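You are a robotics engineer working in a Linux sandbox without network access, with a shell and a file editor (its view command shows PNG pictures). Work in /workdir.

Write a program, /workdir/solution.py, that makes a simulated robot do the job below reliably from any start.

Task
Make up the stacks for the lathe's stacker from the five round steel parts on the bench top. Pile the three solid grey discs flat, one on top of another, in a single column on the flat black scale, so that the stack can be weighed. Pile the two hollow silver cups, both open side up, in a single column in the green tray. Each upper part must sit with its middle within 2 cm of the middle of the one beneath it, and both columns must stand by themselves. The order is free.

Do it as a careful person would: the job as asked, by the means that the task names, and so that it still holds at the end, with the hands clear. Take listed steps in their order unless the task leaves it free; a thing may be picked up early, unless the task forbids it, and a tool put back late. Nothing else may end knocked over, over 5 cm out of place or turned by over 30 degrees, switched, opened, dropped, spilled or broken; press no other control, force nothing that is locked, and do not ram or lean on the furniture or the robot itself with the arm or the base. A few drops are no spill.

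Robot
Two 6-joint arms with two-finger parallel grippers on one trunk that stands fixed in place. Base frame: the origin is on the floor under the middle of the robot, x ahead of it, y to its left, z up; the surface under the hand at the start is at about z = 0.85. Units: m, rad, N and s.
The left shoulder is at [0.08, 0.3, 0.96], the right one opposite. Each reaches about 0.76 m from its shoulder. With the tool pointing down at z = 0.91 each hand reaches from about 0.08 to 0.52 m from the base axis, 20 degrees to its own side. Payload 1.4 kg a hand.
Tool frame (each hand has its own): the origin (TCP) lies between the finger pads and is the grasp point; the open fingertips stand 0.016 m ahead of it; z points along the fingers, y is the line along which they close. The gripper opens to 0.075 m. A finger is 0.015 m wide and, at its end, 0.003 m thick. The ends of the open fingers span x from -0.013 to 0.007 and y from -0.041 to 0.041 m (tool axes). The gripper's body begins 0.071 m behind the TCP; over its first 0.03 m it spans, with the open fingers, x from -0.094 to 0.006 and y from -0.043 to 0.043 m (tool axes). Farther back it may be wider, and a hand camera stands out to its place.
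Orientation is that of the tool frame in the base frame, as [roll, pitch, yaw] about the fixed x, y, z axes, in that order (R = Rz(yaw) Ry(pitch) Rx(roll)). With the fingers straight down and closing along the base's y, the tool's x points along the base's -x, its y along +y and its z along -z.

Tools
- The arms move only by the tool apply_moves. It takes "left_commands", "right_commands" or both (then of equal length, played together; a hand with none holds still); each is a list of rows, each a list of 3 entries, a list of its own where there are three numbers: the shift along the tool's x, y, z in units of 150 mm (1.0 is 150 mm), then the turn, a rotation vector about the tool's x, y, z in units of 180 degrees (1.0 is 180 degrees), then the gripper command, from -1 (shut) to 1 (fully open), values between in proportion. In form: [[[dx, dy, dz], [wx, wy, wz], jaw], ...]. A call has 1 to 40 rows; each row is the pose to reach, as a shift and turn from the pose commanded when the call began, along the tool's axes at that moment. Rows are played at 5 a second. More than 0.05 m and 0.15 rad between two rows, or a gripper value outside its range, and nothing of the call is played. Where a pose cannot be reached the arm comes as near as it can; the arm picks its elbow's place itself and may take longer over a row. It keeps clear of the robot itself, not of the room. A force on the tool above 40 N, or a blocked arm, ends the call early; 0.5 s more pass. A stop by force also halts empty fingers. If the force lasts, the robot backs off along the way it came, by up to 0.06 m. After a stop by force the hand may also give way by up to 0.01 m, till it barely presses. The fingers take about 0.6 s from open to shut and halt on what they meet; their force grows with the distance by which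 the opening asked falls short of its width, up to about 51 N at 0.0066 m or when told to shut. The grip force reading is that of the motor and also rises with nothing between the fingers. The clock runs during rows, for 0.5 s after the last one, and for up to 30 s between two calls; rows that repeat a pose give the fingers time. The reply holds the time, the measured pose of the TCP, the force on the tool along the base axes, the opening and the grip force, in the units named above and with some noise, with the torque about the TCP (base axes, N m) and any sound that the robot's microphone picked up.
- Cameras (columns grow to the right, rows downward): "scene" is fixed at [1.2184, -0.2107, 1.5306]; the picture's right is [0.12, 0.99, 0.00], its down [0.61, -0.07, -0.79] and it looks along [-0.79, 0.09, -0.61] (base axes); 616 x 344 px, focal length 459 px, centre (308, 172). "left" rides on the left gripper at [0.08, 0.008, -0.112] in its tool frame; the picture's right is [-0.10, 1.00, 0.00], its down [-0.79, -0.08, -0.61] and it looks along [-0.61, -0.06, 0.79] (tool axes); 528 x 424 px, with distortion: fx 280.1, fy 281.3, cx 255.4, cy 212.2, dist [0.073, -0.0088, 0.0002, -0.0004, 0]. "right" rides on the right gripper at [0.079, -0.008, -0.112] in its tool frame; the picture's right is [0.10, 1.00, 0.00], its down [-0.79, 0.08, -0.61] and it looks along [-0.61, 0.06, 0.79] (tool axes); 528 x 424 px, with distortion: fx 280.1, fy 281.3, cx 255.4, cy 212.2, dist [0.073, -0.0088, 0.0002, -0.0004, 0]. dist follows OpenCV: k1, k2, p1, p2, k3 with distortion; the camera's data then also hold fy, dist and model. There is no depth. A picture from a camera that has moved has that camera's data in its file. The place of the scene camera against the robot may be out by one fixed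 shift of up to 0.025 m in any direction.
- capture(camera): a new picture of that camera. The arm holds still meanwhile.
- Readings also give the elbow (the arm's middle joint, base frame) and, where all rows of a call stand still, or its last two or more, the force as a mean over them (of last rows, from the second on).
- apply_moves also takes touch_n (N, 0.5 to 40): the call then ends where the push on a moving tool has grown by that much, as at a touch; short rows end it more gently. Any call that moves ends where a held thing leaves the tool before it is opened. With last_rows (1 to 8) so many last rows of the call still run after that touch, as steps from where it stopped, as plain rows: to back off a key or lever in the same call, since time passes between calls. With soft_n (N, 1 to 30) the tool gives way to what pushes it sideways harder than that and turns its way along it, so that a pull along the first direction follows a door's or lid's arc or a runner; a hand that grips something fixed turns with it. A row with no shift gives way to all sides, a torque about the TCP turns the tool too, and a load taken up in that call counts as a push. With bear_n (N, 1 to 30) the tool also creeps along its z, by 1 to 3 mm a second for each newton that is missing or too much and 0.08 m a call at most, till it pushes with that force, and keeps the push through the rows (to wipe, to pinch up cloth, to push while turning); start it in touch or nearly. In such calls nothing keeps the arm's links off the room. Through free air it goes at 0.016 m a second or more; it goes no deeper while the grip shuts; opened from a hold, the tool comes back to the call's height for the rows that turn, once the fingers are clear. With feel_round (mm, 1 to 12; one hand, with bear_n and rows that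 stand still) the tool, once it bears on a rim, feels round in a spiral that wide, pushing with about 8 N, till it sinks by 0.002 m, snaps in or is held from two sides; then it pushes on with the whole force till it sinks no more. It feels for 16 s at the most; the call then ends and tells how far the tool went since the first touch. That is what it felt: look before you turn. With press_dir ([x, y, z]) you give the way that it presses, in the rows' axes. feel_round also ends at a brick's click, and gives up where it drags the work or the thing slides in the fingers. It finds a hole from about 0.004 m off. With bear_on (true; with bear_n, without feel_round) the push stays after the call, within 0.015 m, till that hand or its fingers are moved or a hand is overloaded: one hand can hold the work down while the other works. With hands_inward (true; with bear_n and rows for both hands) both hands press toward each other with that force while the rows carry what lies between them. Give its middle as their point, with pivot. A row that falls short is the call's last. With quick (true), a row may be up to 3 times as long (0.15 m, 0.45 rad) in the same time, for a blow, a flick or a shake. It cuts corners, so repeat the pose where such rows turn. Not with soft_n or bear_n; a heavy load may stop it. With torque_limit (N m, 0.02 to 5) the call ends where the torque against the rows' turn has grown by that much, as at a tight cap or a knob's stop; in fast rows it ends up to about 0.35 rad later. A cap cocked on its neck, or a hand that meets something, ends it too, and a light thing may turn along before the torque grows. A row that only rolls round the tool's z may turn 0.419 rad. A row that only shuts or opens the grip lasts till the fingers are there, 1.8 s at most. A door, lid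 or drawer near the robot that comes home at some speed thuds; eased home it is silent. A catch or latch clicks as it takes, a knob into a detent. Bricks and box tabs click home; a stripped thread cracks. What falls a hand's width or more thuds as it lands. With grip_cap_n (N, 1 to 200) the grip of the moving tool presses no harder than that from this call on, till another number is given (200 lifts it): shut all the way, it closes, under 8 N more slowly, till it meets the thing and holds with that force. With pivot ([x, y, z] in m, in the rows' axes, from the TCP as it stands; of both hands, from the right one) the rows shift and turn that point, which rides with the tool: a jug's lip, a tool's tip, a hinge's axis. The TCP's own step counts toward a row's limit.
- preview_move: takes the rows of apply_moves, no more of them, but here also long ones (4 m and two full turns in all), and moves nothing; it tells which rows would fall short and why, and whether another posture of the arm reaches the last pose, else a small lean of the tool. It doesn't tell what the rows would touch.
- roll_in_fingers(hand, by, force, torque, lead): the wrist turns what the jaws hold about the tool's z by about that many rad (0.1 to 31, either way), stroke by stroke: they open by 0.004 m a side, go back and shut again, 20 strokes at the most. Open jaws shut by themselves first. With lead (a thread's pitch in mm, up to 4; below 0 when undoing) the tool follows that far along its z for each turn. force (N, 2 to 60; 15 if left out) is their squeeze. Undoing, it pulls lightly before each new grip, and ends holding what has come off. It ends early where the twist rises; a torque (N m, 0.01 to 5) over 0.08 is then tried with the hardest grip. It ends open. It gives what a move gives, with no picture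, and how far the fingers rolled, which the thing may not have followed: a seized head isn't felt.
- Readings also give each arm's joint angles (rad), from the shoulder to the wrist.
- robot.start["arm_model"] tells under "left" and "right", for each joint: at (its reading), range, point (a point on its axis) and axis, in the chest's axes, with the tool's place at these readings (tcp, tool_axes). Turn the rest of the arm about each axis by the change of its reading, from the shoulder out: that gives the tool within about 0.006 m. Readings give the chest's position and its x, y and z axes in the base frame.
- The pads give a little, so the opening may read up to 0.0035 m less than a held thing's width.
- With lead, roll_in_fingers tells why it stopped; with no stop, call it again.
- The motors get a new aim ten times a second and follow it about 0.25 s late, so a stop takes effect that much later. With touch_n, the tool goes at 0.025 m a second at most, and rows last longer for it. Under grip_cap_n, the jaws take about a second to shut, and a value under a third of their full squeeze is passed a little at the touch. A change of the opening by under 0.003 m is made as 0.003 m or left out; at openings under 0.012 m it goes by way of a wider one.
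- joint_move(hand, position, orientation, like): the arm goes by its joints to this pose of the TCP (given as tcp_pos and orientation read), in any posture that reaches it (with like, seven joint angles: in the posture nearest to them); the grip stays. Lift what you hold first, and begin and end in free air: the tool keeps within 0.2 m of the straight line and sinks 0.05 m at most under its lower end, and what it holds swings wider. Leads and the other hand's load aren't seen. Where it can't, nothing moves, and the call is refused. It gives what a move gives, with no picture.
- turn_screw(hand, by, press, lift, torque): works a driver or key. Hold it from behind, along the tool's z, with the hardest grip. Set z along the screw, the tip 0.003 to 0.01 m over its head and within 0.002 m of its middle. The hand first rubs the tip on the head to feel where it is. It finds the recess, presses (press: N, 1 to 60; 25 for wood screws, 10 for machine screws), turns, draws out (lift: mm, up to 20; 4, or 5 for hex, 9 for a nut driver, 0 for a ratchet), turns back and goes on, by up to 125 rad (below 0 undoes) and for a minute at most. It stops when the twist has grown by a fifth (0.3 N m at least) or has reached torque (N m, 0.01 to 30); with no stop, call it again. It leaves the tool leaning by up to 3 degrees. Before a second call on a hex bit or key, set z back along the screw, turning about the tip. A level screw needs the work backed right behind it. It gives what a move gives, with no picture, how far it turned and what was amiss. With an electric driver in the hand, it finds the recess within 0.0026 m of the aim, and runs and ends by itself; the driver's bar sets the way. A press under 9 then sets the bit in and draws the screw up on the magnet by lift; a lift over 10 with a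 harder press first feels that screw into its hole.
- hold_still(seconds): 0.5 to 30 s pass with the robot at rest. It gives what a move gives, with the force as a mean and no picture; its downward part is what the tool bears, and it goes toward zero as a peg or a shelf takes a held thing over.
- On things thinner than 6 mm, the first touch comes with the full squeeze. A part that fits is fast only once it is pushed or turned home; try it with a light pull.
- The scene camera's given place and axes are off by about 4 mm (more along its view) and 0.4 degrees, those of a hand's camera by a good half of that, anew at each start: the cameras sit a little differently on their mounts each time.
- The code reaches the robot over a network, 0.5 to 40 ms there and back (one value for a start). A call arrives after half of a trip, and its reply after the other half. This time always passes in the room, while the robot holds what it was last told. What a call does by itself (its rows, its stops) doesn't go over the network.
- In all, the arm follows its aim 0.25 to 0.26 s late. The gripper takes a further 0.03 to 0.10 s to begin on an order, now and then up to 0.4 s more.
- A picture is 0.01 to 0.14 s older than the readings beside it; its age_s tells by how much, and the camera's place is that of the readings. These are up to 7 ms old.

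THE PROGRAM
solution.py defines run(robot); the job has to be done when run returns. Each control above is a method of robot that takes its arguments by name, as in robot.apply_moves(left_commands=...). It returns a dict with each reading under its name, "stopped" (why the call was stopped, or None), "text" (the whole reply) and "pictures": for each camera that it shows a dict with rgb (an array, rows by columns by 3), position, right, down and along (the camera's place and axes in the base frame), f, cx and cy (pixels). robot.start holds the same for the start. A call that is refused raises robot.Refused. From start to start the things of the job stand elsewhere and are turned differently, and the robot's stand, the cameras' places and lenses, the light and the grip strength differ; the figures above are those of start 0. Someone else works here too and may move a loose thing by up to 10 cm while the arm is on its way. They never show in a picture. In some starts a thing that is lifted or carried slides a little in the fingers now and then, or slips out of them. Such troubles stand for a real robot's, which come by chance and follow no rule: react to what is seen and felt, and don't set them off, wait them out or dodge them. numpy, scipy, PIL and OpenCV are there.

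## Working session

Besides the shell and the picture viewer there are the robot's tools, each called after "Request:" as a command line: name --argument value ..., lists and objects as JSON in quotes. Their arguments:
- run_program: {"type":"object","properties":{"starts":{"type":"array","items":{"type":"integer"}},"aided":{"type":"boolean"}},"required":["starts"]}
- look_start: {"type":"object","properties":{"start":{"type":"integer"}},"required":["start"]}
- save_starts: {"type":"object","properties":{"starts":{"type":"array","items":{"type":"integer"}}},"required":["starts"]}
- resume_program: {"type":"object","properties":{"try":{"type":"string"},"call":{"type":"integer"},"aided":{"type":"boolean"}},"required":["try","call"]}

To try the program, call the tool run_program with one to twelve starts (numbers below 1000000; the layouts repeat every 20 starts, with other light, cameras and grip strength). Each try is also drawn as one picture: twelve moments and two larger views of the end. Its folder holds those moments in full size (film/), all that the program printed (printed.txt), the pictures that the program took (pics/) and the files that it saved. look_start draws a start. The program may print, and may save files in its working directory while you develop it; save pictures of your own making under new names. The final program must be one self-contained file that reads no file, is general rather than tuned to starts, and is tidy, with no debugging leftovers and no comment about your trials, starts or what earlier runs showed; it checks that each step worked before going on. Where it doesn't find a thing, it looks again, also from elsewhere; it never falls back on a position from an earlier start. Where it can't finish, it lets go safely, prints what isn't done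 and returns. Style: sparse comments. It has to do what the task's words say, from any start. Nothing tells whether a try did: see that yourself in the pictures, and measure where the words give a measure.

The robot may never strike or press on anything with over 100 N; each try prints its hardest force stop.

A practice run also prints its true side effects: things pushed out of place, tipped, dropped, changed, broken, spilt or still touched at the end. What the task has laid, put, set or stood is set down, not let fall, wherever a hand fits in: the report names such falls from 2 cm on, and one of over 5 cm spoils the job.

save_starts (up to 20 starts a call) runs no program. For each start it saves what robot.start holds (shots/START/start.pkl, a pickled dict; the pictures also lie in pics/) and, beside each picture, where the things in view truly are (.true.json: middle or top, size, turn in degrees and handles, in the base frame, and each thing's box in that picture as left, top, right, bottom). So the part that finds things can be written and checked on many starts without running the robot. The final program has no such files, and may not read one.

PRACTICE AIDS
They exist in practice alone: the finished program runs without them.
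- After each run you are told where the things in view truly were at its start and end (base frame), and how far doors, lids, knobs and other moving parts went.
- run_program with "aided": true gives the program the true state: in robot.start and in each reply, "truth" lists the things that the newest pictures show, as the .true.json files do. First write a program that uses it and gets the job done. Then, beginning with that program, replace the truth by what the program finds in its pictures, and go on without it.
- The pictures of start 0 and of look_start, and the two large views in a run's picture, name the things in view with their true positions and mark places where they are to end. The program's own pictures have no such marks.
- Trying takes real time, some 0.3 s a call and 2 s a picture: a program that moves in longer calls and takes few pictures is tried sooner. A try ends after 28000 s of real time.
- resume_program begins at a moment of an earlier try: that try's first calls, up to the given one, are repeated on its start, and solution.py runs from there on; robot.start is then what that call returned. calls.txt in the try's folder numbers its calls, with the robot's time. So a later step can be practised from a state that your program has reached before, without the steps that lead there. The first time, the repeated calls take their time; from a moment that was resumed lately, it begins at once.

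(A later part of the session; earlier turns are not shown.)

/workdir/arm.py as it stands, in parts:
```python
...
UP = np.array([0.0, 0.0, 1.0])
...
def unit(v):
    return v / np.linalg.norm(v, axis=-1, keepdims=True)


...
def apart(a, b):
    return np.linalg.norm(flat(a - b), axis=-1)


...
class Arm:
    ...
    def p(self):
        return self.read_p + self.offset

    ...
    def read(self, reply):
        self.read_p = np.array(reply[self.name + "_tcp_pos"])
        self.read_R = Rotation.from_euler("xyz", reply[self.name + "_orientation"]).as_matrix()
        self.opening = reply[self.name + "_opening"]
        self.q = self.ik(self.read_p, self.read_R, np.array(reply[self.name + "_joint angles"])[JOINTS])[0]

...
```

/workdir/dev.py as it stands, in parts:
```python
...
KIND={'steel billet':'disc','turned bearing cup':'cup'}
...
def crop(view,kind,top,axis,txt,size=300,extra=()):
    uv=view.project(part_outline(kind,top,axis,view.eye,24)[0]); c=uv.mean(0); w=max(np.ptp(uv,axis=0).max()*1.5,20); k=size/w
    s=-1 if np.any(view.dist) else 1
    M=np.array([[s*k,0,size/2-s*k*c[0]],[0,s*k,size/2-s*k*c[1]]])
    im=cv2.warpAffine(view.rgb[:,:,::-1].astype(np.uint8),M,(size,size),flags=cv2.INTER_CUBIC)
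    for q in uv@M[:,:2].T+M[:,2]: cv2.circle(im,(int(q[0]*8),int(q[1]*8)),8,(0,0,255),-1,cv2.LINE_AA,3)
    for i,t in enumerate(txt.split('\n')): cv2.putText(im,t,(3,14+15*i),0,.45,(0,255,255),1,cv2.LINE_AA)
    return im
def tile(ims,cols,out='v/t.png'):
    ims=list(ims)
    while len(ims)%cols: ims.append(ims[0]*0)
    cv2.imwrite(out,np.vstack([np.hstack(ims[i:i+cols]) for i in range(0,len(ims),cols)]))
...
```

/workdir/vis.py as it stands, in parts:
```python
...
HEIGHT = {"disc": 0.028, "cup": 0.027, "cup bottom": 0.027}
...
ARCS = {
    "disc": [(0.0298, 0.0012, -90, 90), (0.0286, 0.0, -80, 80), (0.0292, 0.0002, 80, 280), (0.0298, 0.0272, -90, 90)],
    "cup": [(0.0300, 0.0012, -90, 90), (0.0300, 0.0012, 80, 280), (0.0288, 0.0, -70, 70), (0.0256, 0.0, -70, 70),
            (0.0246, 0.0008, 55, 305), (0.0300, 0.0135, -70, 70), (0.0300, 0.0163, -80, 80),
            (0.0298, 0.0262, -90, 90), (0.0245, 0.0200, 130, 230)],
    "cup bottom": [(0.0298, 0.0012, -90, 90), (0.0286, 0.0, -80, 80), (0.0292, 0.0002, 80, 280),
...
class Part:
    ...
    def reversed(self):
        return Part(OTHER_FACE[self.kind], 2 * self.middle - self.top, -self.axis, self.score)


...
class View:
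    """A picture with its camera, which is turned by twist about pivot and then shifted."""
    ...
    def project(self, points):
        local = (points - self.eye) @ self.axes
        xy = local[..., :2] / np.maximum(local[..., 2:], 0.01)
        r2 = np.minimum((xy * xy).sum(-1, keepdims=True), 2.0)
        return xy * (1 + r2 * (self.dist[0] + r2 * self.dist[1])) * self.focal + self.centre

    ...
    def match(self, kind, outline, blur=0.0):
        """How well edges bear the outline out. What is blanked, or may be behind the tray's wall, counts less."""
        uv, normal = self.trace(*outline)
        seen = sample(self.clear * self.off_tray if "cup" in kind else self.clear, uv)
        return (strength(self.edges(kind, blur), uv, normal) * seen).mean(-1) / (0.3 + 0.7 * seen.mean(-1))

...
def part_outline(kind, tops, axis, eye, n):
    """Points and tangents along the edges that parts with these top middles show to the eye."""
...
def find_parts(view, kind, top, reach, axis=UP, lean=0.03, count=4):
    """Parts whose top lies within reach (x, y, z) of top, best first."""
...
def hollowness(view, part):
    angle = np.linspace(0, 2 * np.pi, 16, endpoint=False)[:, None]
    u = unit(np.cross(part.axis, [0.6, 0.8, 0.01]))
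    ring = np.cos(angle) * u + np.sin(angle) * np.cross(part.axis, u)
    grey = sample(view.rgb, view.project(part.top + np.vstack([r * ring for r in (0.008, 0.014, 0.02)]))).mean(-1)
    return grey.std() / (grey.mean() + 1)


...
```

View /workdir/runs/017_start39/film.png

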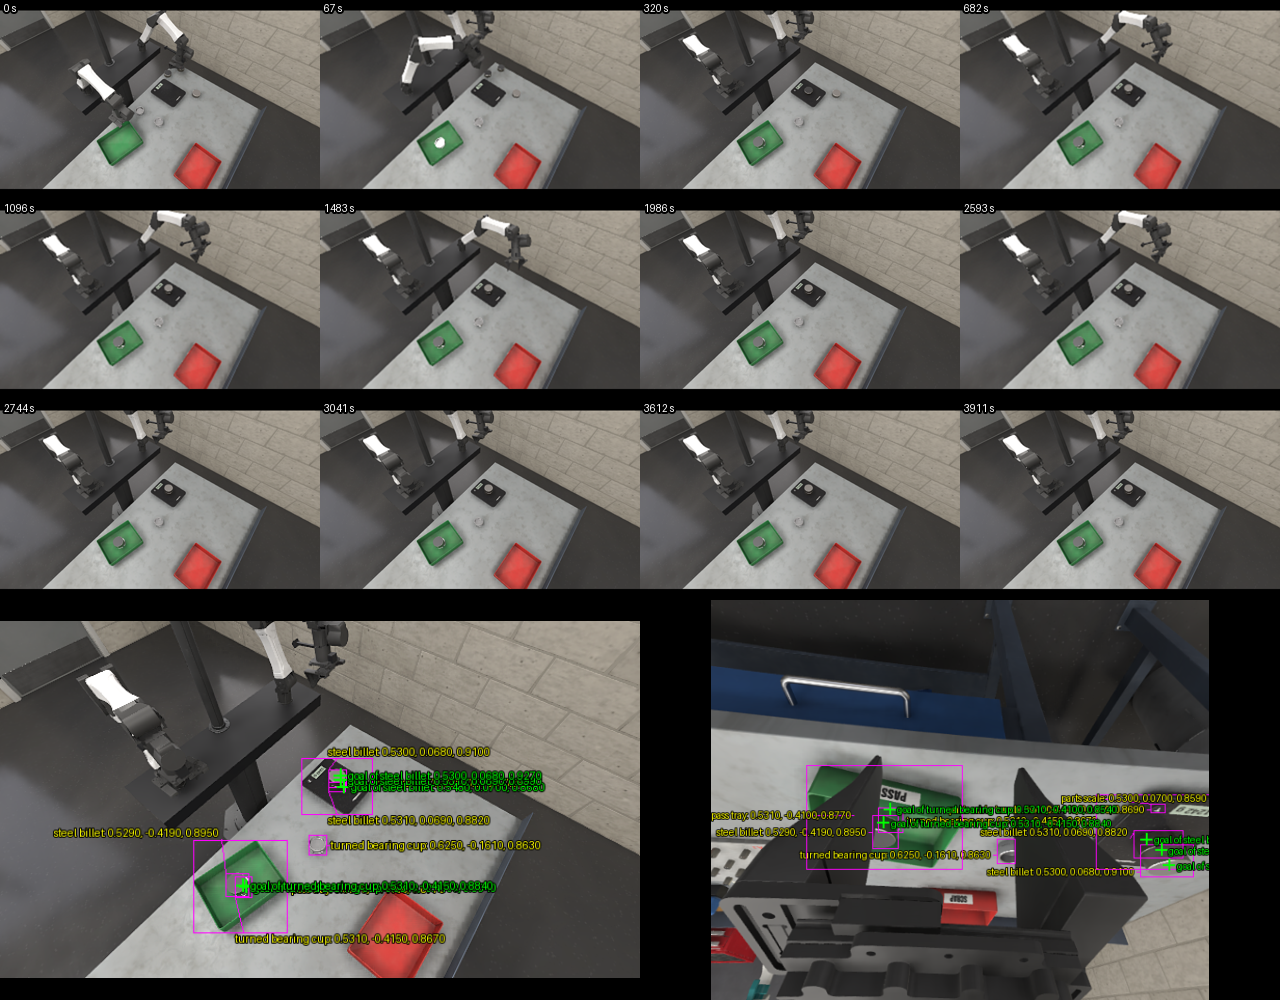

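```bash
cd /workdir && grep -v '^     mv' runs/017_start39/trace.txt | grep -v 'spot None' | sed -n 40,120p | cut -c1-220; grep -c . runs/017_start39/trace.txt; grep -n -B14 -m2 'out of reach' runs/017_start39/trace.txt | grep -v 'spot None' | cut -c1-200
```

```text
   spot cup [0.475, 0.227, 0.871] tilt 59 s0.34 d [-9.0, 2.0, -2.0]
   spot cup [0.477, 0.227, 0.869] tilt 60 s0.33 d [-3.0, 7.0, -7.0]
  fallen cup [0.483, 0.225, 0.872] tilt 59 s0.40
  near [0.41, 0.199, 0.878]: cup [0.483, 0.225, 0.872] tilt 59 s0.40
    #56 capture right 
    #58 capture right 
    #60 capture right 
   spot cup [0.494, 0.23, 0.882] tilt 4 s0.47 d [21.0, 0.0, 3.0]
  fallen cup [0.473, 0.229, 0.879] tilt 7 s0.34
  near [0.483, 0.225, 0.872]: cup [0.473, 0.229, 0.879] tilt 7 s0.34
  plan tilt 52 swing -0 clear 0.015 twist [1.9, 2.4, -0.8] dz -0.002 fr [0.8, 1.1, 0.5, 0.8, 1.0, 0.8]
    #62 capture right 
   spot cup [0.49, 0.231, 0.887] tilt 3 s0.40 d [17.0, 2.0, 8.0]
  plan tilt 54 swing -15 clear 0.010 twist [0.8, 3.6, -0.3] dz -0.011 fr [0.9, 1.1, 0.3, 0.4, 1.1, 0.9]
    #66 capture right 
   spot cup [0.49, 0.237, 0.876] tilt 1 s0.40 d [1.0, 6.0, -1.0]
  plan tilt 54 swing 0 clear 0.004 twist [0.7, 3.8, -0.7] dz -0.010 fr [1.0, 1.1, 0.3, 0.3, 1.1, 1.0]
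    #70 capture right 
   spot cup [0.484, 0.229, 0.882] tilt 1 s0.39 d [-6.0, -8.0, 5.0]
    #72 capture right 
   spot cup [0.493, 0.234, 0.873] tilt 1 s0.40 d [9.0, 5.0, -4.0]
    #74 capture right 
   spot cup [0.492, 0.234, 0.877] tilt 1 s0.48 d [-1.0, 0.0, -0.0]
    #79 capture right 
   grip [3.0, 0.0, 1.0] lean 2
   spot cup [0.529, -0.42, 0.876] tilt 1 s0.59 d [-1.0, -2.0, -6.0]
   base [0.529, -0.42, 0.876] shift [0.025, -0.003, 0.0]
    #89 capture right 
    #91 capture right 
   spot cup [0.521, -0.42, 0.9] tilt 1 s0.39 d [-9.0, 0.0, -3.0]
STACKED cup [0.521, -0.42, 0.9] tilt 0 s0.00
    #94 capture scene 
 survey [('disc', [0.47, 0.31], 0.53), ('disc', [0.7, 0.17], 0.49)] [('scale', [0.529, 0.06], 0.82), ('tray', [0.533, -0.42], 0.76)]
    #96 capture left 
  near [0.466, 0.315, 0.878]: disc [0.465, 0.33, 0.878] tilt 0 s0.63
  plan tilt 22 swing 0 clear 0.016 twist [0.4, 4.0, -0.1] dz 0.000 fr [1.1, 1.0, 1.0, 0.8, 1.2, 1.0]
    #99 capture left 
   spot disc [0.469, 0.331, 0.881] tilt 2 s0.71 d [5.0, 2.0, 3.0]
    #101 capture left 
   spot disc [0.469, 0.33, 0.878] tilt 1 s0.65 d [-1.0, 0.0, -0.0]
    #107 capture left 
   spot disc [0.527, 0.075, 0.933] tilt 1 s0.58 d [-0.0, -1.0, 0.0]
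   grip [-2.0, -1.0, -4.0] lean 1
   box scale ([0.534, 0.059, 0.853], 0.53)
   base [0.534, 0.059, 0.868] shift [0.03, -0.004, 0.0]
    #115 capture left 
   spot disc [0.534, 0.059, 0.899] tilt 1 s0.62 d [1.0, -0.0, 3.0]
STACKED disc [0.534, 0.059, 0.899] tilt 0 s0.00
    #119 capture scene 
 survey [('disc', [0.7, 0.17], 0.49), ('disc', [0.63, -0.17], 0.39)] [('scale', [0.534, 0.059], 0.82), ('tray', [0.538, -0.421], 0.76)]
    #121 capture left 
  near [0.704, 0.172, 0.878]: disc [0.702, 0.178, 0.878] tilt 0 s0.51
  plan tilt 50 swing 0 clear 0.017 twist [2.7, 3.7, -1.4] dz -0.003 fr [0.7, 0.9, 0.5, 0.3, 0.8, 0.9]
    #124 capture left 
   spot disc [0.7, 0.185, 0.888] tilt 1 s0.53 d [-2.0, 7.0, 10.0]
    #127 capture left 
   spot disc [0.701, 0.187, 0.878] tilt 1 s0.56 d [1.0, 2.0, -0.0]
    #129 capture left 
   spot disc [0.701, 0.186, 0.878] tilt 1 s0.50 d [1.0, -1.0, -0.0]
    #135 capture left 
   spot disc [0.534, 0.058, 0.963] tilt 0 s0.57 d [-0.0, -0.0, -0.0]
   grip [-1.0, -0.0, -0.0] lean 0
   spot disc [0.534, 0.061, 0.899] tilt 0 s0.65 d [-1.0, 2.0, 1.0]
   base [0.534, 0.061, 0.899] shift [0.028, 0.002, 0.0]
    #143 capture left 
   spot disc [0.531, 0.06, 0.925] tilt 0 s0.59 d [-2.0, -1.0, -3.0]
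STACKED disc [0.531, 0.06, 0.925] tilt 0 s0.00
    #147 capture scene 
 survey [('disc', [0.63, -0.17], 0.42)] [('scale', [0.532, 0.065], 0.82), ('tray', [0.536, -0.414], 0.76)]
    #149 capture left 
    #151 capture left 
    #153 capture left 
  fallen None
  near [0.63, -0.168, 0.878]: None
    #155 capture left 
    #157 capture left 
    #159 capture left 
  fallen None
  near [0.45, 0.22, 0.878]: None
    #161 capture left 
    #163 capture left 
1664
304-   spot disc [0.798, 0.332, 0.938] tilt 17 s0.50 d [5.0, -8.0, 17.0]
308-   spot disc [0.797, 0.332, 0.938] tilt 17 s0.49 d [13.0, -12.0, 14.0]
312-  fallen disc [0.793, 0.34, 0.921] tilt 18 s0.54
313-  near [0.68, 0.38, 0.878]: disc [0.793, 0.34, 0.921] tilt 18 s0.54
314-     mv l [0.594, 0.329, 1.041] err [0.0, -1.0, 1.0] rot 0 load 0.0 q2 0.84
315-    #173 capture left 
316:Trying again: a pose is out of reach
--
362-   spot disc [0.809, 0.332, 0.935] tilt 17 s0.45 d [16.0, -9.0, 13.0]
364-   spot disc [0.806, 0.332, 0.935] tilt 17 s0.44 d [23.0, -11.0, 11.0]
370-  fallen disc [0.794, 0.342, 0.922] tilt 18 s0.54
371-  near [0.68, 0.38, 0.878]: disc [0.794, 0.342, 0.922] tilt 18 s0.54
372-     mv l [0.594, 0.33, 1.042] err [0.0, 0.0, -0.0] rot 0 load 0.0 q2 0.85
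373-    #202 capture left 
374:Trying again: a pose is out of reach
```

```bash
cd /workdir && python - <<'E'
from dev import *
st,L=pickle.load(open('runs/017_start39/log.pkl','rb')); P={n:r['pictures'][cam] for n,cam,last,r in L}
ims=[]
for n in (9,33):
    im=P[n]['rgb'][:,:,::-1]; ims.append(cv2.resize(im[90:302,120:516],(792,424),interpolation=cv2.INTER_CUBIC))
top=np.hstack(ims)
bot=np.hstack([P[n]['rgb'][::-1,::-1,::-1] for n in (11,35,41)])
cv2.imwrite('v/t.png',np.vstack([top,bot]))
E
```

```text
(no output)
```

View /workdir/v/t.png

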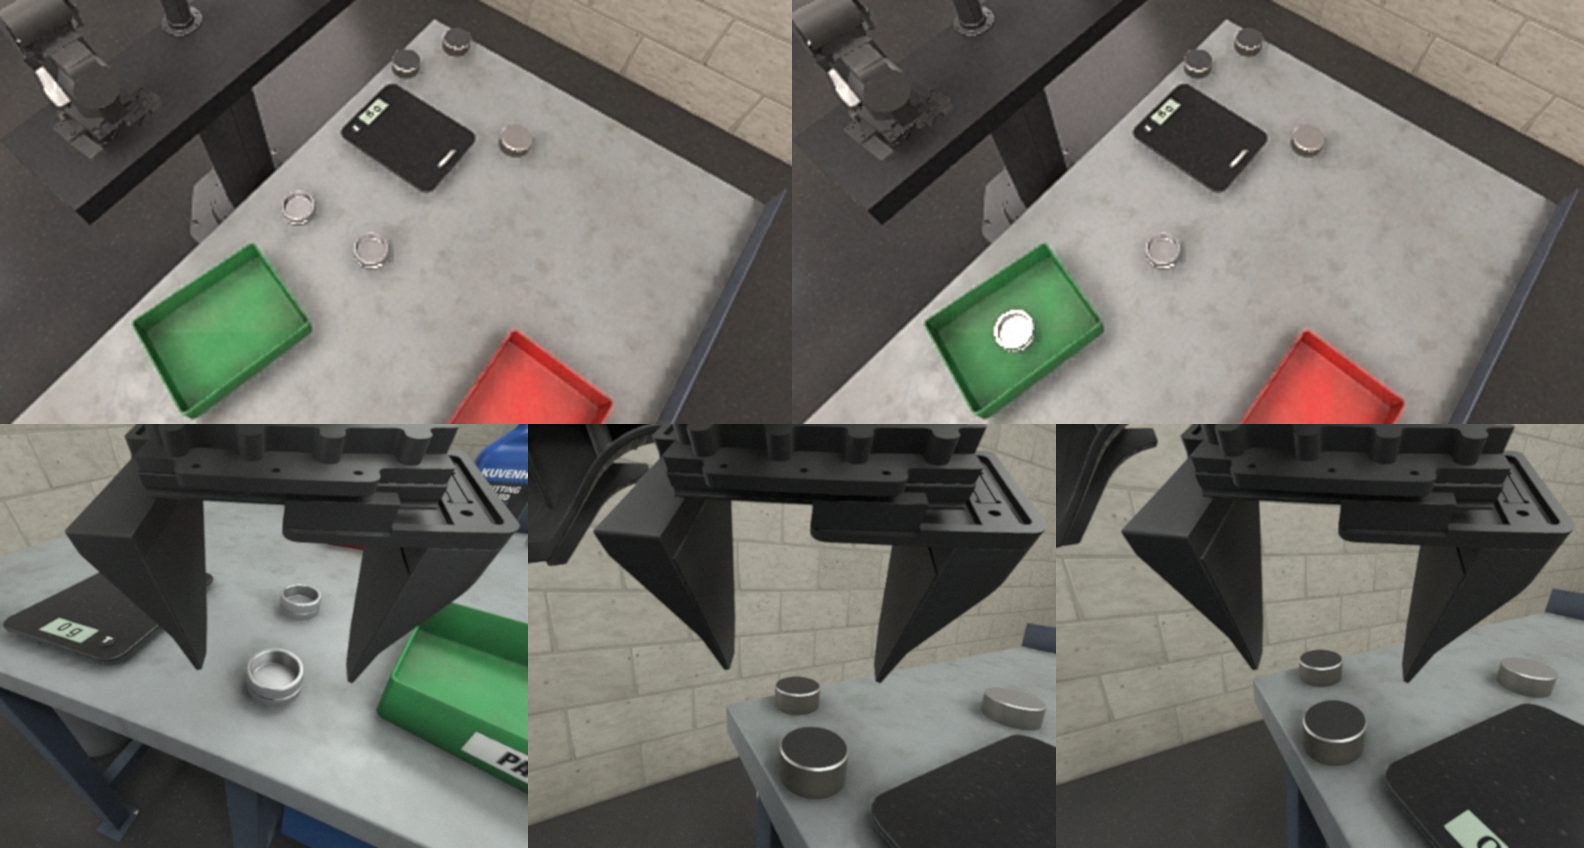

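```bash
cd /workdir && cat > /tmp/feat.py <<'E'
import sys,glob,pickle,time,os; sys.path.insert(0,'/workdir')
from dev import *
cv2.setNumThreads(1)
out=[]; rng=np.random.default_rng(int(sys.argv[1]))
runs=sorted(sum([glob.glob(f'runs/{a}*') for a in ('012','013','014','015','016')],[]))[int(sys.argv[1])::2]
for run in runs:
    st,L=pickle.load(open(f'{run}/log.pkl','rb')); todo=[]
    for n,cam,last,r in L:
        if cam=='scene': continue
        P=r['pictures'][cam]; V=None; tcp=np.array(last[cam+'_tcp_pos'])
        T=[t for t in r.get('truth',[]) if t['name'] in KIND]
        for t in T:
            c=np.array(t['centre'])
            if 8<t['tilt']<172 or np.linalg.norm(c-P['position'])>.36: continue
            if any(apart(c,np.array(o['centre']))<.04 and o['centre'][2]>c[2]+.01 for o in T): continue
            k=KIND[t['name']]; k='cup bottom' if k=='cup' and t['tilt']>90 else k
            todo.append((n,cam,k,c+HEIGHT[k]/2*UP,np.linalg.norm(c-tcp),last[cam+'_opening']))
    rng.shuffle(todo); cnt={}; PP={n:r['pictures'][cam] for n,cam,last,r in L}
    for n,cam,k,top,d,op in todo:
        key=(k,d>.1)
        if cnt.get(key,0)>=(20 if k=='cup bottom' else 9): continue
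        V=View(PP[n]); uv=V.project(top)
        if not(30<uv[0]<498 and 30<uv[1]<290): continue
        cnt[key]=cnt.get(key,0)+1; F={}
        for q in HEIGHT:
            f=[p for p in find_parts(V,q,top,(.03,.03,.025),lean=.06,count=5) if np.linalg.norm(V.project(p.top)-uv)<.028*280/np.linalg.norm(top-V.eye)]
            F[q]=f and (f[0],hollowness(V,f[0]))
        out.append(dict(run=run,n=n,kind=k,top=top,d=d,op=op,F=F))
    del st,L,PP
pickle.dump(out,open(f'/tmp/feat{sys.argv[1]}.pkl','wb')); print(len(out))
E
export OMP_NUM_THREADS=1 OPENBLAS_NUM_THREADS=1; time (python /tmp/feat.py 0 & python /tmp/feat.py 1; wait)
```

```text
528Traceback (most recent call last):
  File "/tmp/feat.py", line 7, in <module>
    st,L=pickle.load(open(f'{run}/log.pkl','rb')); todo=[]
                     ~~~~^^^^^^^^^^^^^^^^^^^^^^^
FileNotFoundError: [Errno 2] No such file or directory: 'runs/013_start28/log.pkl'

real	4m33.257s
user	6m7.561s
sys	0m10.312s
```

```bash
cd /workdir && ls /tmp/feat*.pkl; sed -i "s/for run in runs:/for run in [r for r in runs if os.path.exists(r+'\/log.pkl')]:/" /tmp/feat.py; export OMP_NUM_THREADS=1 OPENBLAS_NUM_THREADS=1; for i in 0 1; do [ -f /tmp/feat$i.pkl ] || python /tmp/feat.py $i; done
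cat > /tmp/fa.py <<'E'
import sys,glob,pickle; sys.path.insert(0,'/workdir')
from dev import *
D=sum([pickle.load(open(f'/tmp/feat{i}.pkl','rb')) for i in (0,1)],[])
S=lambda d,q: d['F'][q][0].score if d['F'][q] else 0
im=np.full((500,1500,3),255,np.uint8); col={'disc':(0,0,0),'cup':(0,0,255),'cup bottom':(255,0,0)}
for d in D:
    best=max(HEIGHT,key=lambda q:S(d,q)); h=d['F'][best][1] if d['F'][best] else 0
    hc=d['F']['cup'][1] if d['F']['cup'] else 0
    for j,(x,y) in enumerate([(S(d,'disc'),S(d,'cup')),(S(d,'disc'),S(d,'cup bottom')),(hc,S(d,'cup'))]):
        cv2.circle(im,(int(500*j+x*500),int(499-y*500)),2,col[d['kind']],-1 if d['d']<.1 else 1)
for j in range(3):
    for g in range(1,10): cv2.line(im,(500*j+50*g,0),(500*j+50*g,499),(220,220,220) if g!=5 else (0,200,0),1); cv2.line(im,(0,50*g),(1499,50*g),(220,220,220) if g!=5 else (0,200,0),1)
    cv2.line(im,(500*j,499),(500*j+499,0),(200,200,0),1)
cv2.imwrite('v/t.png',im)
for k in HEIGHT:
    for far in (0,1):
        E=[d for d in D if d['kind']==k and (d['d']>.1)==far]
        if E: print(k,far,len(E),{q:np.percentile([S(d,q) for d in E],[2,10,50,90,100]).round(2).tolist() for q in HEIGHT})
E
python /tmp/fa.py
```

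```text
/tmp/feat1.pkl
488
disc 0 225 {'disc': [0.0, 0.52, 0.65, 0.76, 0.79], 'cup': [0.0, 0.24, 0.33, 0.38, 0.51], 'cup bottom': [0.0, 0.36, 0.48, 0.57, 0.6]}
disc 1 225 {'disc': [0.0, 0.0, 0.59, 0.71, 0.79], 'cup': [0.0, 0.0, 0.35, 0.43, 0.54], 'cup bottom': [0.0, 0.0, 0.44, 0.54, 0.61]}
cup 0 209 {'disc': [0.0, 0.42, 0.53, 0.65, 0.76], 'cup': [0.29, 0.45, 0.55, 0.65, 0.73], 'cup bottom': [0.26, 0.36, 0.45, 0.59, 0.69]}
cup 1 195 {'disc': [0.0, 0.31, 0.61, 0.72, 0.77], 'cup': [0.0, 0.25, 0.52, 0.68, 0.73], 'cup bottom': [0.0, 0.25, 0.55, 0.67, 0.72]}
cup bottom 0 62 {'disc': [0.38, 0.51, 0.63, 0.69, 0.73], 'cup': [0.22, 0.31, 0.38, 0.48, 0.52], 'cup bottom': [0.3, 0.45, 0.59, 0.72, 0.74]}
cup bottom 1 100 {'disc': [0.4, 0.48, 0.68, 0.72, 0.84], 'cup': [0.31, 0.33, 0.46, 0.5, 0.6], 'cup bottom': [0.45, 0.47, 0.66, 0.7, 0.78]}
```

View /workdir/v/t.png

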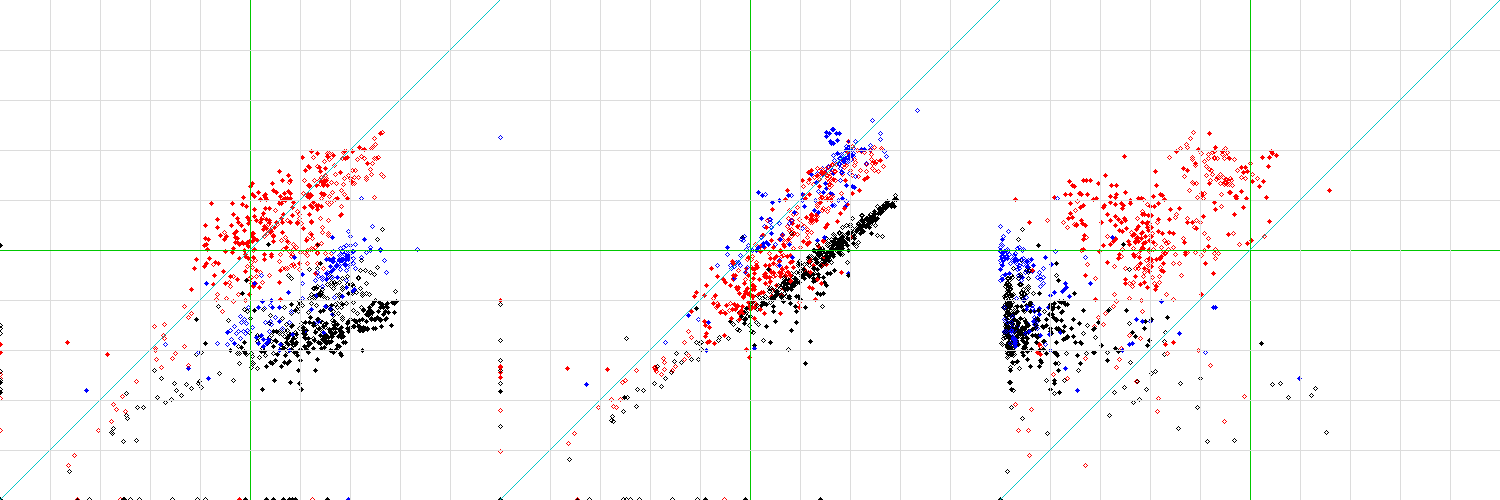

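```bash
cd /workdir && cat > /tmp/fb.py <<'E'
import sys,glob,pickle; sys.path.insert(0,'/workdir')
from dev import *
import vis
D=sum([pickle.load(open(f'/tmp/feat{i}.pkl','rb')) for i in (0,1)],[])
vis.ARCS['groove']=[(0.03,0.0107,-70,70),(0.03,0.0135,-70,70)]
vis.ARCS['inner']=[(0.0256,0.0,-70,70),(0.0246,0.0008,55,305)]
run=None
for d in D:
    if d['run']!=run: run=d['run']; PP={n:r['pictures'][cam] for n,cam,last,r in pickle.load(open(f'{run}/log.pkl','rb'))[1]}
    d['pic']=PP[d['n']]
    if not d['F']['disc']: continue
    V=View(d['pic']); p=d['F']['disc'][0]
    for q in('groove','inner'):
        o=part_outline(q,p.top,p.axis,V.eye,24); d[q]=float(V.match('disc',(o[0][:-16],o[1][:-16])))
    d['bottom']=float(V.match('disc',part_outline('cup bottom',p.top,p.axis,V.eye,24)))
    d['cupat']=float(V.match('disc',part_outline('cup',p.top,p.axis,V.eye,24)))
pickle.dump(D,open('/tmp/featD.pkl','wb'))
E
python /tmp/fb.py; cat > /tmp/fa.py <<'E'
import sys,glob,pickle; sys.path.insert(0,'/workdir')
from dev import *
D=pickle.load(open('/tmp/featD.pkl','rb'))
S=lambda d,q: d['F'][q][0].score if d['F'][q] else 0
im=np.full((500,1500,3),255,np.uint8); col={'disc':(0,0,0),'cup':(0,0,255),'cup bottom':(255,0,0)}
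for d in D:
    if S(d,'disc')<.35: continue
    h=d['F']['disc'][1]
    for j,(x,y) in enumerate([(h,d['inner']+.1),(h,S(d,'cup')/S(d,'disc')-.4),(d['groove']+.1,S(d,'cup bottom')/S(d,'disc')-.4)]):
        if j==2 and d['kind']=='cup': continue
        cv2.circle(im,(int(500*j+x*500),int(499-y*500)),2,col[d['kind']],-1 if d['d']<.1 else 1)
for j in range(3):
    for g in range(1,10): cv2.line(im,(500*j+50*g,0),(500*j+50*g,499),(220,220,220) if g!=5 else (0,200,0),1); cv2.line(im,(0,50*g),(1499,50*g),(220,220,220) if g!=5 else (0,200,0),1)
cv2.imwrite('v/t.png',im)
E
python /tmp/fa.py
```

```text
(no output)
```

View /workdir/v/t.png

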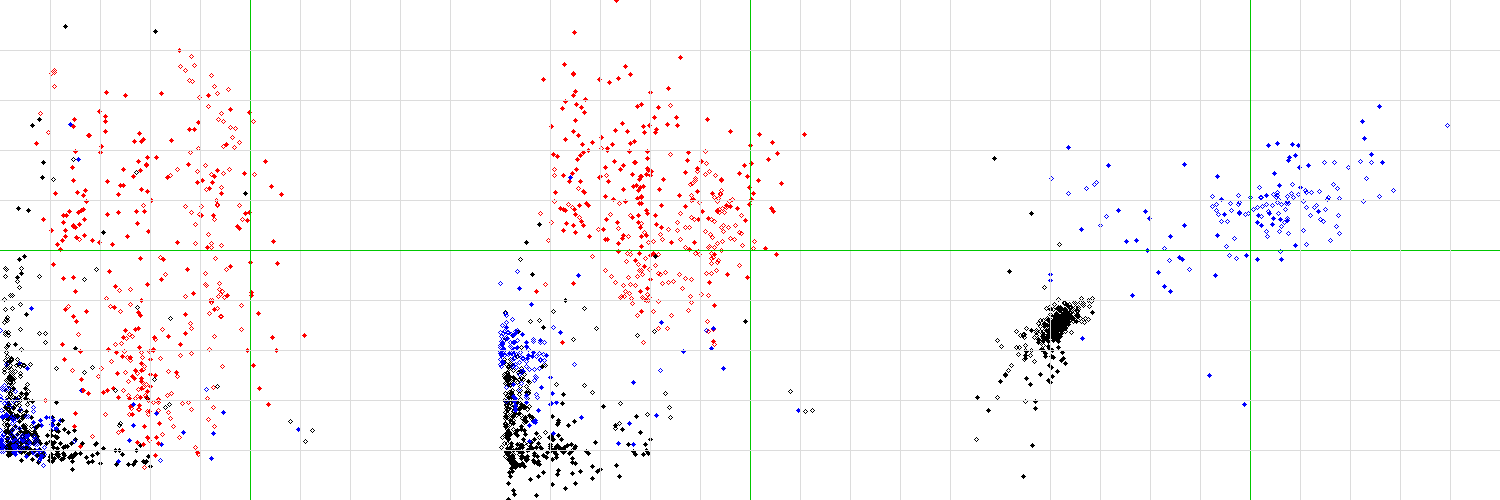

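```bash
cd /workdir && cat > /tmp/ca.py <<'E'
import sys,glob,pickle; sys.path.insert(0,'/workdir')
from dev import *
rows=[]
for name in open('/tmp/subset.txt').read().split():
    c=pickle.load(open(f'/tmp/set/{name}.pkl','rb')); C=pickle.load(open(f'/tmp/cand/{name}.pkl','rb'))
    T=[t for t in c['truth'] if t['name'] in KIND]
    for i,p,h,others in C:
        q=p.reversed() if p.kind=='cup bottom' else p
        t=min(T,key=lambda t:np.linalg.norm(np.array(t['centre'])-q.middle),default=None)
        d=np.linalg.norm(np.array(t['centre'])-q.middle) if t else 9
        lean=np.degrees(q.lean); tt=t and t['tilt']
        if t and KIND[t['name']]=='disc': tt=min(tt,180-tt); lean=min(lean,180-lean)
        lab='none' if d>.05 else 'other' if KIND[t['name']]!=c['kind'] else 'good' if abs(lean-tt)<14 and d<.035 else 'flip' if abs(180-lean-tt)<14 and d<.035 else 'bad'
        sc=sorted([p.score]+[o.score if o else 0 for o in others])
        rows.append(dict(name=name,lab=lab,sc=sc,lean=lean,tt=tt,low=q.lowest,h=h,p=p,i=i,others=others,d=d))
pickle.dump(rows,open('/tmp/rows.pkl','wb'))
im=np.full((500,1500,3),255,np.uint8); col={'none':(0,0,0),'good':(0,180,0),'flip':(255,0,0),'bad':(0,0,255),'other':(255,0,255)}
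for r in sorted(rows,key=lambda r:r['lab']=='good'):
    m=np.mean(r['sc'])
    for j,(x,y) in enumerate([(r['lean']/180,m),(r['sc'][1],r['sc'][0]),((r['low']-.8)*5,m)]):
        if m>.25: cv2.circle(im,(int(500*j+x*500),int(499-y*500)),2,col[r['lab']],1)
for j in range(3):
    for g in range(1,10): cv2.line(im,(500*j+50*g,0),(500*j+50*g,499),(220,220,220) if g!=5 else (0,200,0),1); cv2.line(im,(0,50*g),(1499,50*g),(220,220,220) if g!=5 else (0,200,0),1)
cv2.imwrite('v/t.png',im); print(len(rows))
E
python /tmp/ca.py
```

```text
6940
```

View /workdir/v/t.png

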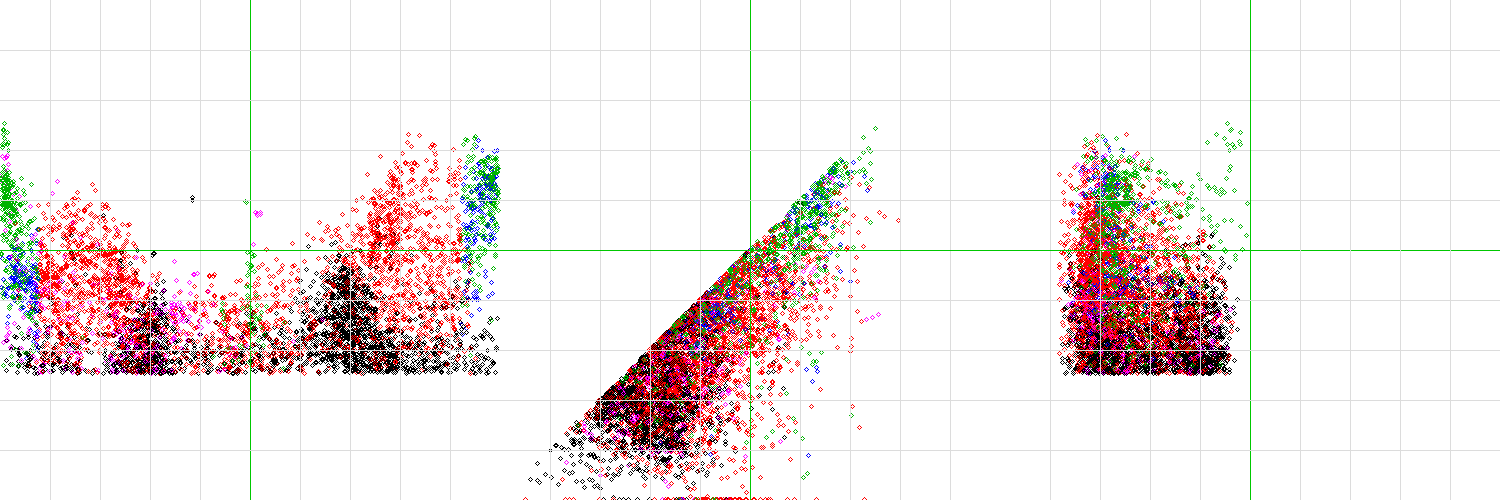

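```bash
cd /workdir && cat > /tmp/cb.py <<'E'
import sys,glob,pickle; sys.path.insert(0,'/workdir')
from dev import *
from collections import Counter
rows=pickle.load(open('/tmp/rows.pkl','rb')); cases={}
for name in open('/tmp/subset.txt').read().split():
    c=pickle.load(open(f'/tmp/set/{name}.pkl','rb')); c['eyes']=[View(*v).eye for v in c['views']]; c['rows']=[r for r in rows if r['name']==name]; del c['views']; cases[name]=c
def score(c,r,A,B,C,top2):
    fits=[r['p']]+r['others']; eyes=[c['eyes'][r['i']]]+[e for j,e in enumerate(c['eyes']) if j!=r['i']]
    s=[(f.score*(1-A*abs(f.axis@unit(e-f.middle))**B) if f else 0) for f,e in zip(fits,eyes)]
    lean=np.radians(r['lean']); off=abs((lean+np.pi/4)%(np.pi/2)-np.pi/4)
    return (np.mean(sorted(s)[1:]) if top2 else np.mean(s))-C*min(off,.3)/.3
for A,B,C,top2 in [(0,1,0,0),(.3,4,.05,0),(.4,4,.05,0),(.3,4,.1,0),(.3,4,.05,1),(.4,4,.05,1),(.4,6,.08,1),(.3,2,.08,1),(.3,2,.08,0)]:
    W=[]
    for name,c in cases.items():
        kept=[]
        for r in sorted(c['rows'],key=lambda r:-score(c,r,A,B,C,top2)):
            if all(np.linalg.norm(r['p'].middle-k['p'].middle)>.05 for k in kept): kept.append(r)
        W+=[(score(c,r,A,B,C,top2),r) for r in kept]
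    print(A,B,C,top2)
    for th in(.3,.35,.4):
        print('   ',th,sorted(Counter(r['lab']+('' if r['lab'] not in('good',) else '_side' if 70<r['tt']<110 else '_lean' if 10<r['tt']<170 else '') for s,r in W if s>th).items()))
print(Counter(round(t['tilt']/10)*10 for c in cases.values() for t in c['truth'] if KIND.get(t['name'])==c['kind'] and np.abs(np.array(t['centre'])-c['point'])[:2].max()<.11))
E
python /tmp/cb.py
```

```text
0 1 0 0
    0.3 [('bad', 55), ('flip', 10), ('good', 37), ('good_lean', 1), ('good_side', 16), ('none', 257), ('other', 24)]
    0.35 [('bad', 52), ('flip', 10), ('good', 37), ('good_side', 15), ('none', 169), ('other', 22)]
    0.4 [('bad', 44), ('flip', 10), ('good', 36), ('good_side', 10), ('none', 91), ('other', 15)]
0.3 4 0.05 0
    0.3 [('bad', 15), ('flip', 19), ('good', 49), ('good_side', 16), ('none', 68), ('other', 20)]
    0.35 [('bad', 7), ('flip', 19), ('good', 49), ('good_side', 14), ('none', 20), ('other', 15)]
    0.4 [('bad', 1), ('flip', 19), ('good', 47), ('good_side', 10), ('none', 8), ('other', 13)]
0.4 4 0.05 0
    0.3 [('bad', 11), ('flip', 18), ('good', 50), ('good_side', 16), ('none', 50), ('other', 19)]
    0.35 [('bad', 3), ('flip', 18), ('good', 50), ('good_side', 13), ('none', 18), ('other', 14)]
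    0.4 [('flip', 17), ('good', 45), ('good_side', 10), ('none', 8), ('other', 13)]
0.3 4 0.1 0
    0.3 [('bad', 5), ('flip', 16), ('good', 52), ('good_side', 16), ('none', 32), ('other', 16)]
    0.35 [('bad', 2), ('flip', 16), ('good', 52), ('good_side', 14), ('none', 13), ('other', 14)]
    0.4 [('flip', 14), ('good', 47), ('good_side', 10), ('none', 4), ('other', 13)]
0.3 4 0.05 1
    0.3 [('bad', 24), ('flip', 14), ('good', 55), ('good_lean', 1), ('good_side', 18), ('none', 195), ('other', 21)]
    0.35 [('bad', 18), ('flip', 14), ('good', 53), ('good_side', 16), ('none', 80), ('other', 17)]
    0.4 [('bad', 12), ('flip', 14), ('good', 53), ('good_side', 14), ('none', 27), ('other', 14)]
0.4 4 0.05 1
    0.3 [('bad', 20), ('flip', 14), ('good', 55), ('good_lean', 1), ('good_side', 19), ('none', 139), ('other', 20)]
    0.35 [('bad', 13), ('flip', 14), ('good', 53), ('good_side', 15), ('none', 65), ('other', 16)]
    0.4 [('bad', 6), ('flip', 14), ('good', 53), ('good_side', 14), ('none', 26), ('other', 14)]
0.4 6 0.08 1
    0.3 [('bad', 17), ('flip', 14), ('good', 56), ('good_side', 18), ('none', 113), ('other', 20)]
    0.35 [('bad', 11), ('flip', 14), ('good', 54), ('good_side', 16), ('none', 52), ('other', 15)]
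    0.4 [('bad', 5), ('flip', 14), ('good', 54), ('good_side', 14), ('none', 25), ('other', 14)]
0.3 2 0.08 1
    0.3 [('bad', 19), ('flip', 14), ('good', 54), ('good_side', 16), ('none', 107), ('other', 17)]
    0.35 [('bad', 11), ('flip', 14), ('good', 53), ('good_side', 15), ('none', 42), ('other', 14)]
    0.4 [('flip', 13), ('good', 53), ('good_side', 12), ('none', 20), ('other', 14)]
0.3 2 0.08 0
    0.3 [('bad', 6), ('flip', 16), ('good', 52), ('good_side', 16), ('none', 33), ('other', 15)]
    0.35 [('flip', 16), ('good', 51), ('good_side', 11), ('none', 11), ('other', 14)]
    0.4 [('flip', 14), ('good', 47), ('good_side', 9), ('none', 7), ('other', 12)]
Counter({0: 51, 180: 32, 90: 22, 30: 4})
```

```bash
cd /workdir && cat > /tmp/cc.py <<'E'
exec(open('/tmp/cb.py').read().split('for A,B,C,top2')[0])
A,B,C,top2=.3,2,.08,0; W=[]
for name,c in cases.items():
    kept=[]
    for r in sorted(c['rows'],key=lambda r:-score(c,r,A,B,C,top2)):
        if all(np.linalg.norm(r['p'].middle-k['p'].middle)>.05 for k in kept): kept.append(r)
    W+=[(score(c,r,A,B,C,top2),r) for r in kept]
sel=sorted([(s,r) for s,r in W if s>.315 and r['lab'] in('none','bad')],key=lambda x:-x[0])[:24]+[(s,r) for s,r in W if s>.3 and r['lab']=='good' and 70<r['tt']<110]
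ims=[]
for s,r in sel[:40]:
    V=View(*pickle.load(open(f"/tmp/set/{r['name']}.pkl",'rb'))['views'][r['i']]); p=r['p']
    ims.append(crop(V,p.kind,p.top,p.axis,f"{r['name'][4:]} {r['lab']} {s:.2f}\n{p.kind} l{r['lean']:.0f} z{r['low']:.3f}\nh{r['h']:.2f}",195))
tile(ims,8)
E
python /tmp/cc.py
```

```text
(no output)
```

View /workdir/v/t.png

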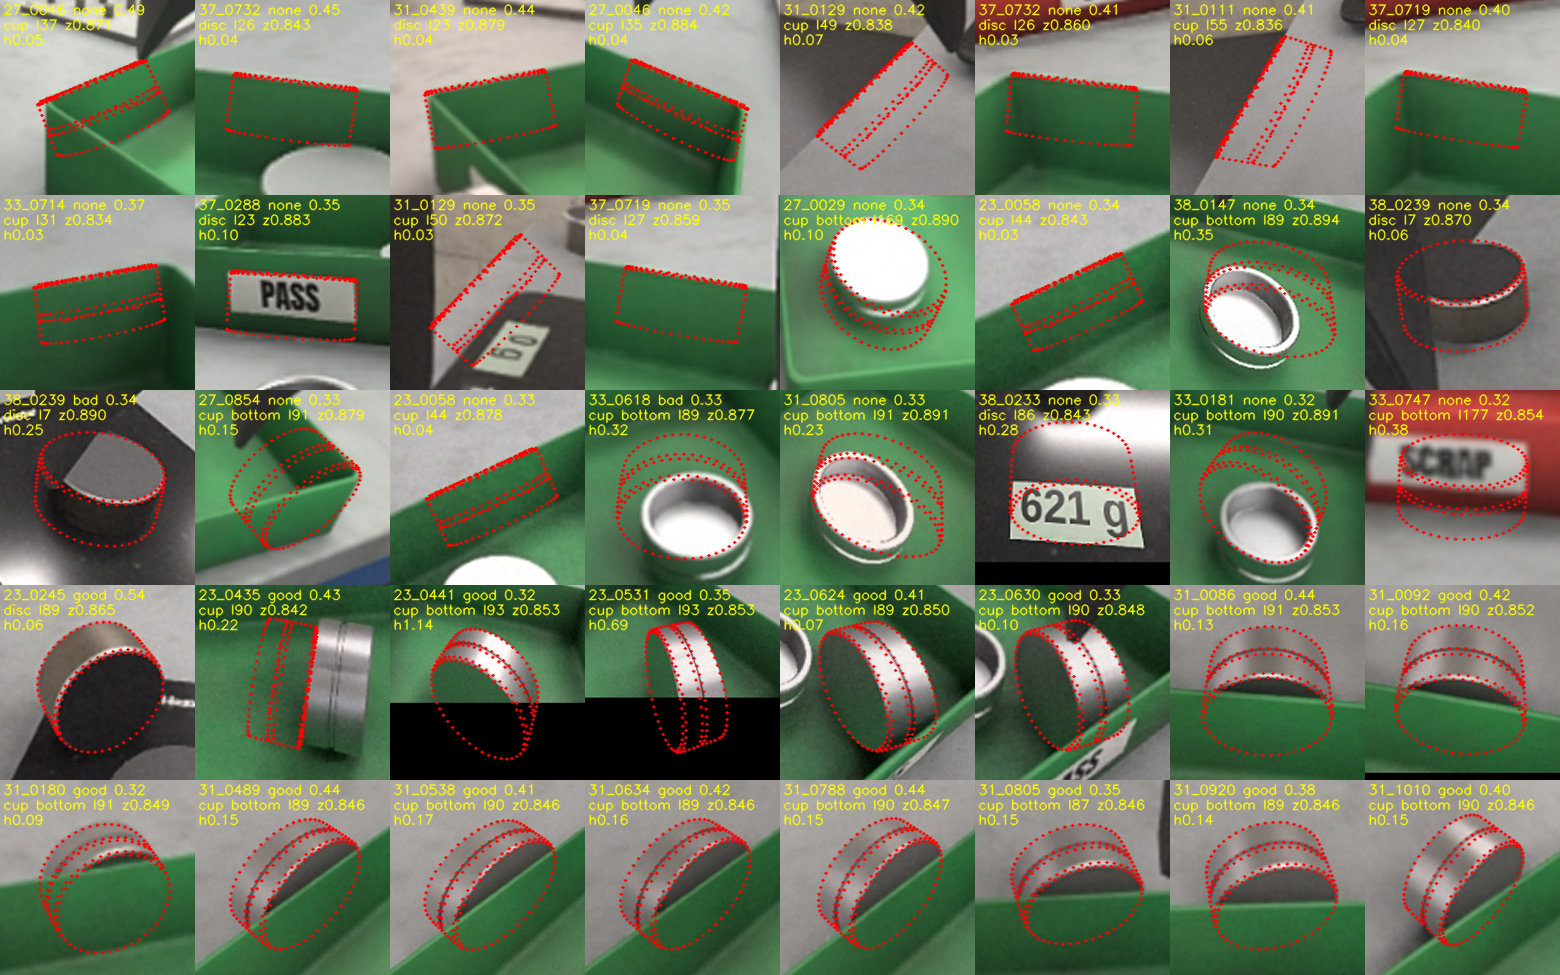

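```bash
cd /workdir && cat > /tmp/cd.py <<'E'
exec(open('/tmp/cb.py').read().split('def score')[0])
def score(c,r,A,C,Z,E):
    fits=[r['p']]+r['others']; eyes=[c['eyes'][r['i']]]+[e for j,e in enumerate(c['eyes']) if j!=r['i']]
    cs=[abs(f.axis@unit(e-f.middle)) if f else 0 for f,e in zip(fits,eyes)]
    if cs[0]<E: return 0
    s=[(f.score*(1-A+A*np.sin(2*np.arccos(k))) if f else 0) for f,k in zip(fits,cs)]
    lean=np.radians(r['lean']); off=abs((lean+np.pi/4)%(np.pi/2)-np.pi/4)
    return np.mean(s)-C*min(off,.3)/.3-Z*max(0,abs(r['low']-.857)-.015)
for P in [(.3,.08,0,0),(.3,.08,0,.25),(.3,.08,3,.25),(.4,.08,3,.25),(.4,.05,3,.25),(.5,.05,3,.25),(.5,.08,3,.25),(.4,.1,3,.25)]:
    W=[]
    for name,c in cases.items():
        kept=[]
        for r in sorted(c['rows'],key=lambda r:-score(c,r,*P)):
            if all(np.linalg.norm(r['p'].middle-k['p'].middle)>.05 for k in kept): kept.append(r)
        W+=[(score(c,r,*P),r) for r in kept]
    print(P)
    for th in(.33,.36,.4):
        print('   ',th,sorted(Counter(r['lab']+('' if r['lab'] not in('good',) else '_side' if 70<r['tt']<110 else '_lean' if 10<r['tt']<170 else '') for s,r in W if s>th).items()))
E
python /tmp/cd.py
```

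```text
(0.3, 0.08, 0, 0)
    0.33 [('bad', 12), ('flip', 17), ('good', 51), ('good_side', 15), ('none', 22), ('other', 15)]
    0.36 [('bad', 6), ('flip', 17), ('good', 50), ('good_side', 10), ('none', 6), ('other', 13)]
    0.4 [('flip', 17), ('good', 50), ('good_side', 8), ('none', 1), ('other', 13)]
(0.3, 0.08, 0, 0.25)
    0.33 [('bad', 12), ('flip', 17), ('good', 51), ('good_side', 15), ('none', 21), ('other', 15)]
    0.36 [('bad', 6), ('flip', 17), ('good', 50), ('good_side', 10), ('none', 6), ('other', 13)]
    0.4 [('flip', 17), ('good', 50), ('good_side', 8), ('none', 1), ('other', 13)]
(0.3, 0.08, 3, 0.25)
    0.33 [('bad', 9), ('flip', 17), ('good', 50), ('good_side', 15), ('none', 13), ('other', 15)]
    0.36 [('bad', 2), ('flip', 17), ('good', 50), ('good_side', 10), ('none', 3), ('other', 13)]
    0.4 [('flip', 17), ('good', 50), ('good_side', 8), ('other', 13)]
(0.4, 0.08, 3, 0.25)
    0.33 [('bad', 4), ('flip', 17), ('good', 50), ('good_side', 14), ('none', 4), ('other', 15)]
    0.36 [('bad', 2), ('flip', 17), ('good', 50), ('good_side', 10), ('none', 2), ('other', 13)]
    0.4 [('flip', 17), ('good', 50), ('good_side', 8), ('other', 13)]
(0.4, 0.05, 3, 0.25)
    0.33 [('bad', 12), ('flip', 18), ('good', 49), ('good_side', 14), ('none', 20), ('other', 17)]
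    0.36 [('bad', 3), ('flip', 18), ('good', 49), ('good_side', 10), ('none', 3), ('other', 14)]
    0.4 [('flip', 18), ('good', 49), ('good_side', 8), ('other', 13)]
(0.5, 0.05, 3, 0.25)
    0.33 [('bad', 8), ('flip', 18), ('good', 49), ('good_side', 13), ('none', 8), ('other', 17)]
    0.36 [('bad', 2), ('flip', 18), ('good', 49), ('good_side', 8), ('none', 2), ('other', 14)]
    0.4 [('flip', 18), ('good', 49), ('good_side', 7), ('other', 13)]
(0.5, 0.08, 3, 0.25)
    0.33 [('bad', 3), ('flip', 16), ('good', 51), ('good_side', 12), ('none', 3), ('other', 15)]
    0.36 [('bad', 1), ('flip', 16), ('good', 51), ('good_side', 8), ('none', 2), ('other', 13)]
    0.4 [('flip', 16), ('good', 51), ('good_side', 7), ('other', 13)]
(0.4, 0.1, 3, 0.25)
    0.33 [('bad', 2), ('flip', 16), ('good', 51), ('good_side', 14), ('none', 3), ('other', 13)]
    0.36 [('flip', 16), ('good', 51), ('good_side', 10), ('other', 13)]
    0.4 [('flip', 16), ('good', 51), ('good_side', 8), ('other', 13)]
```

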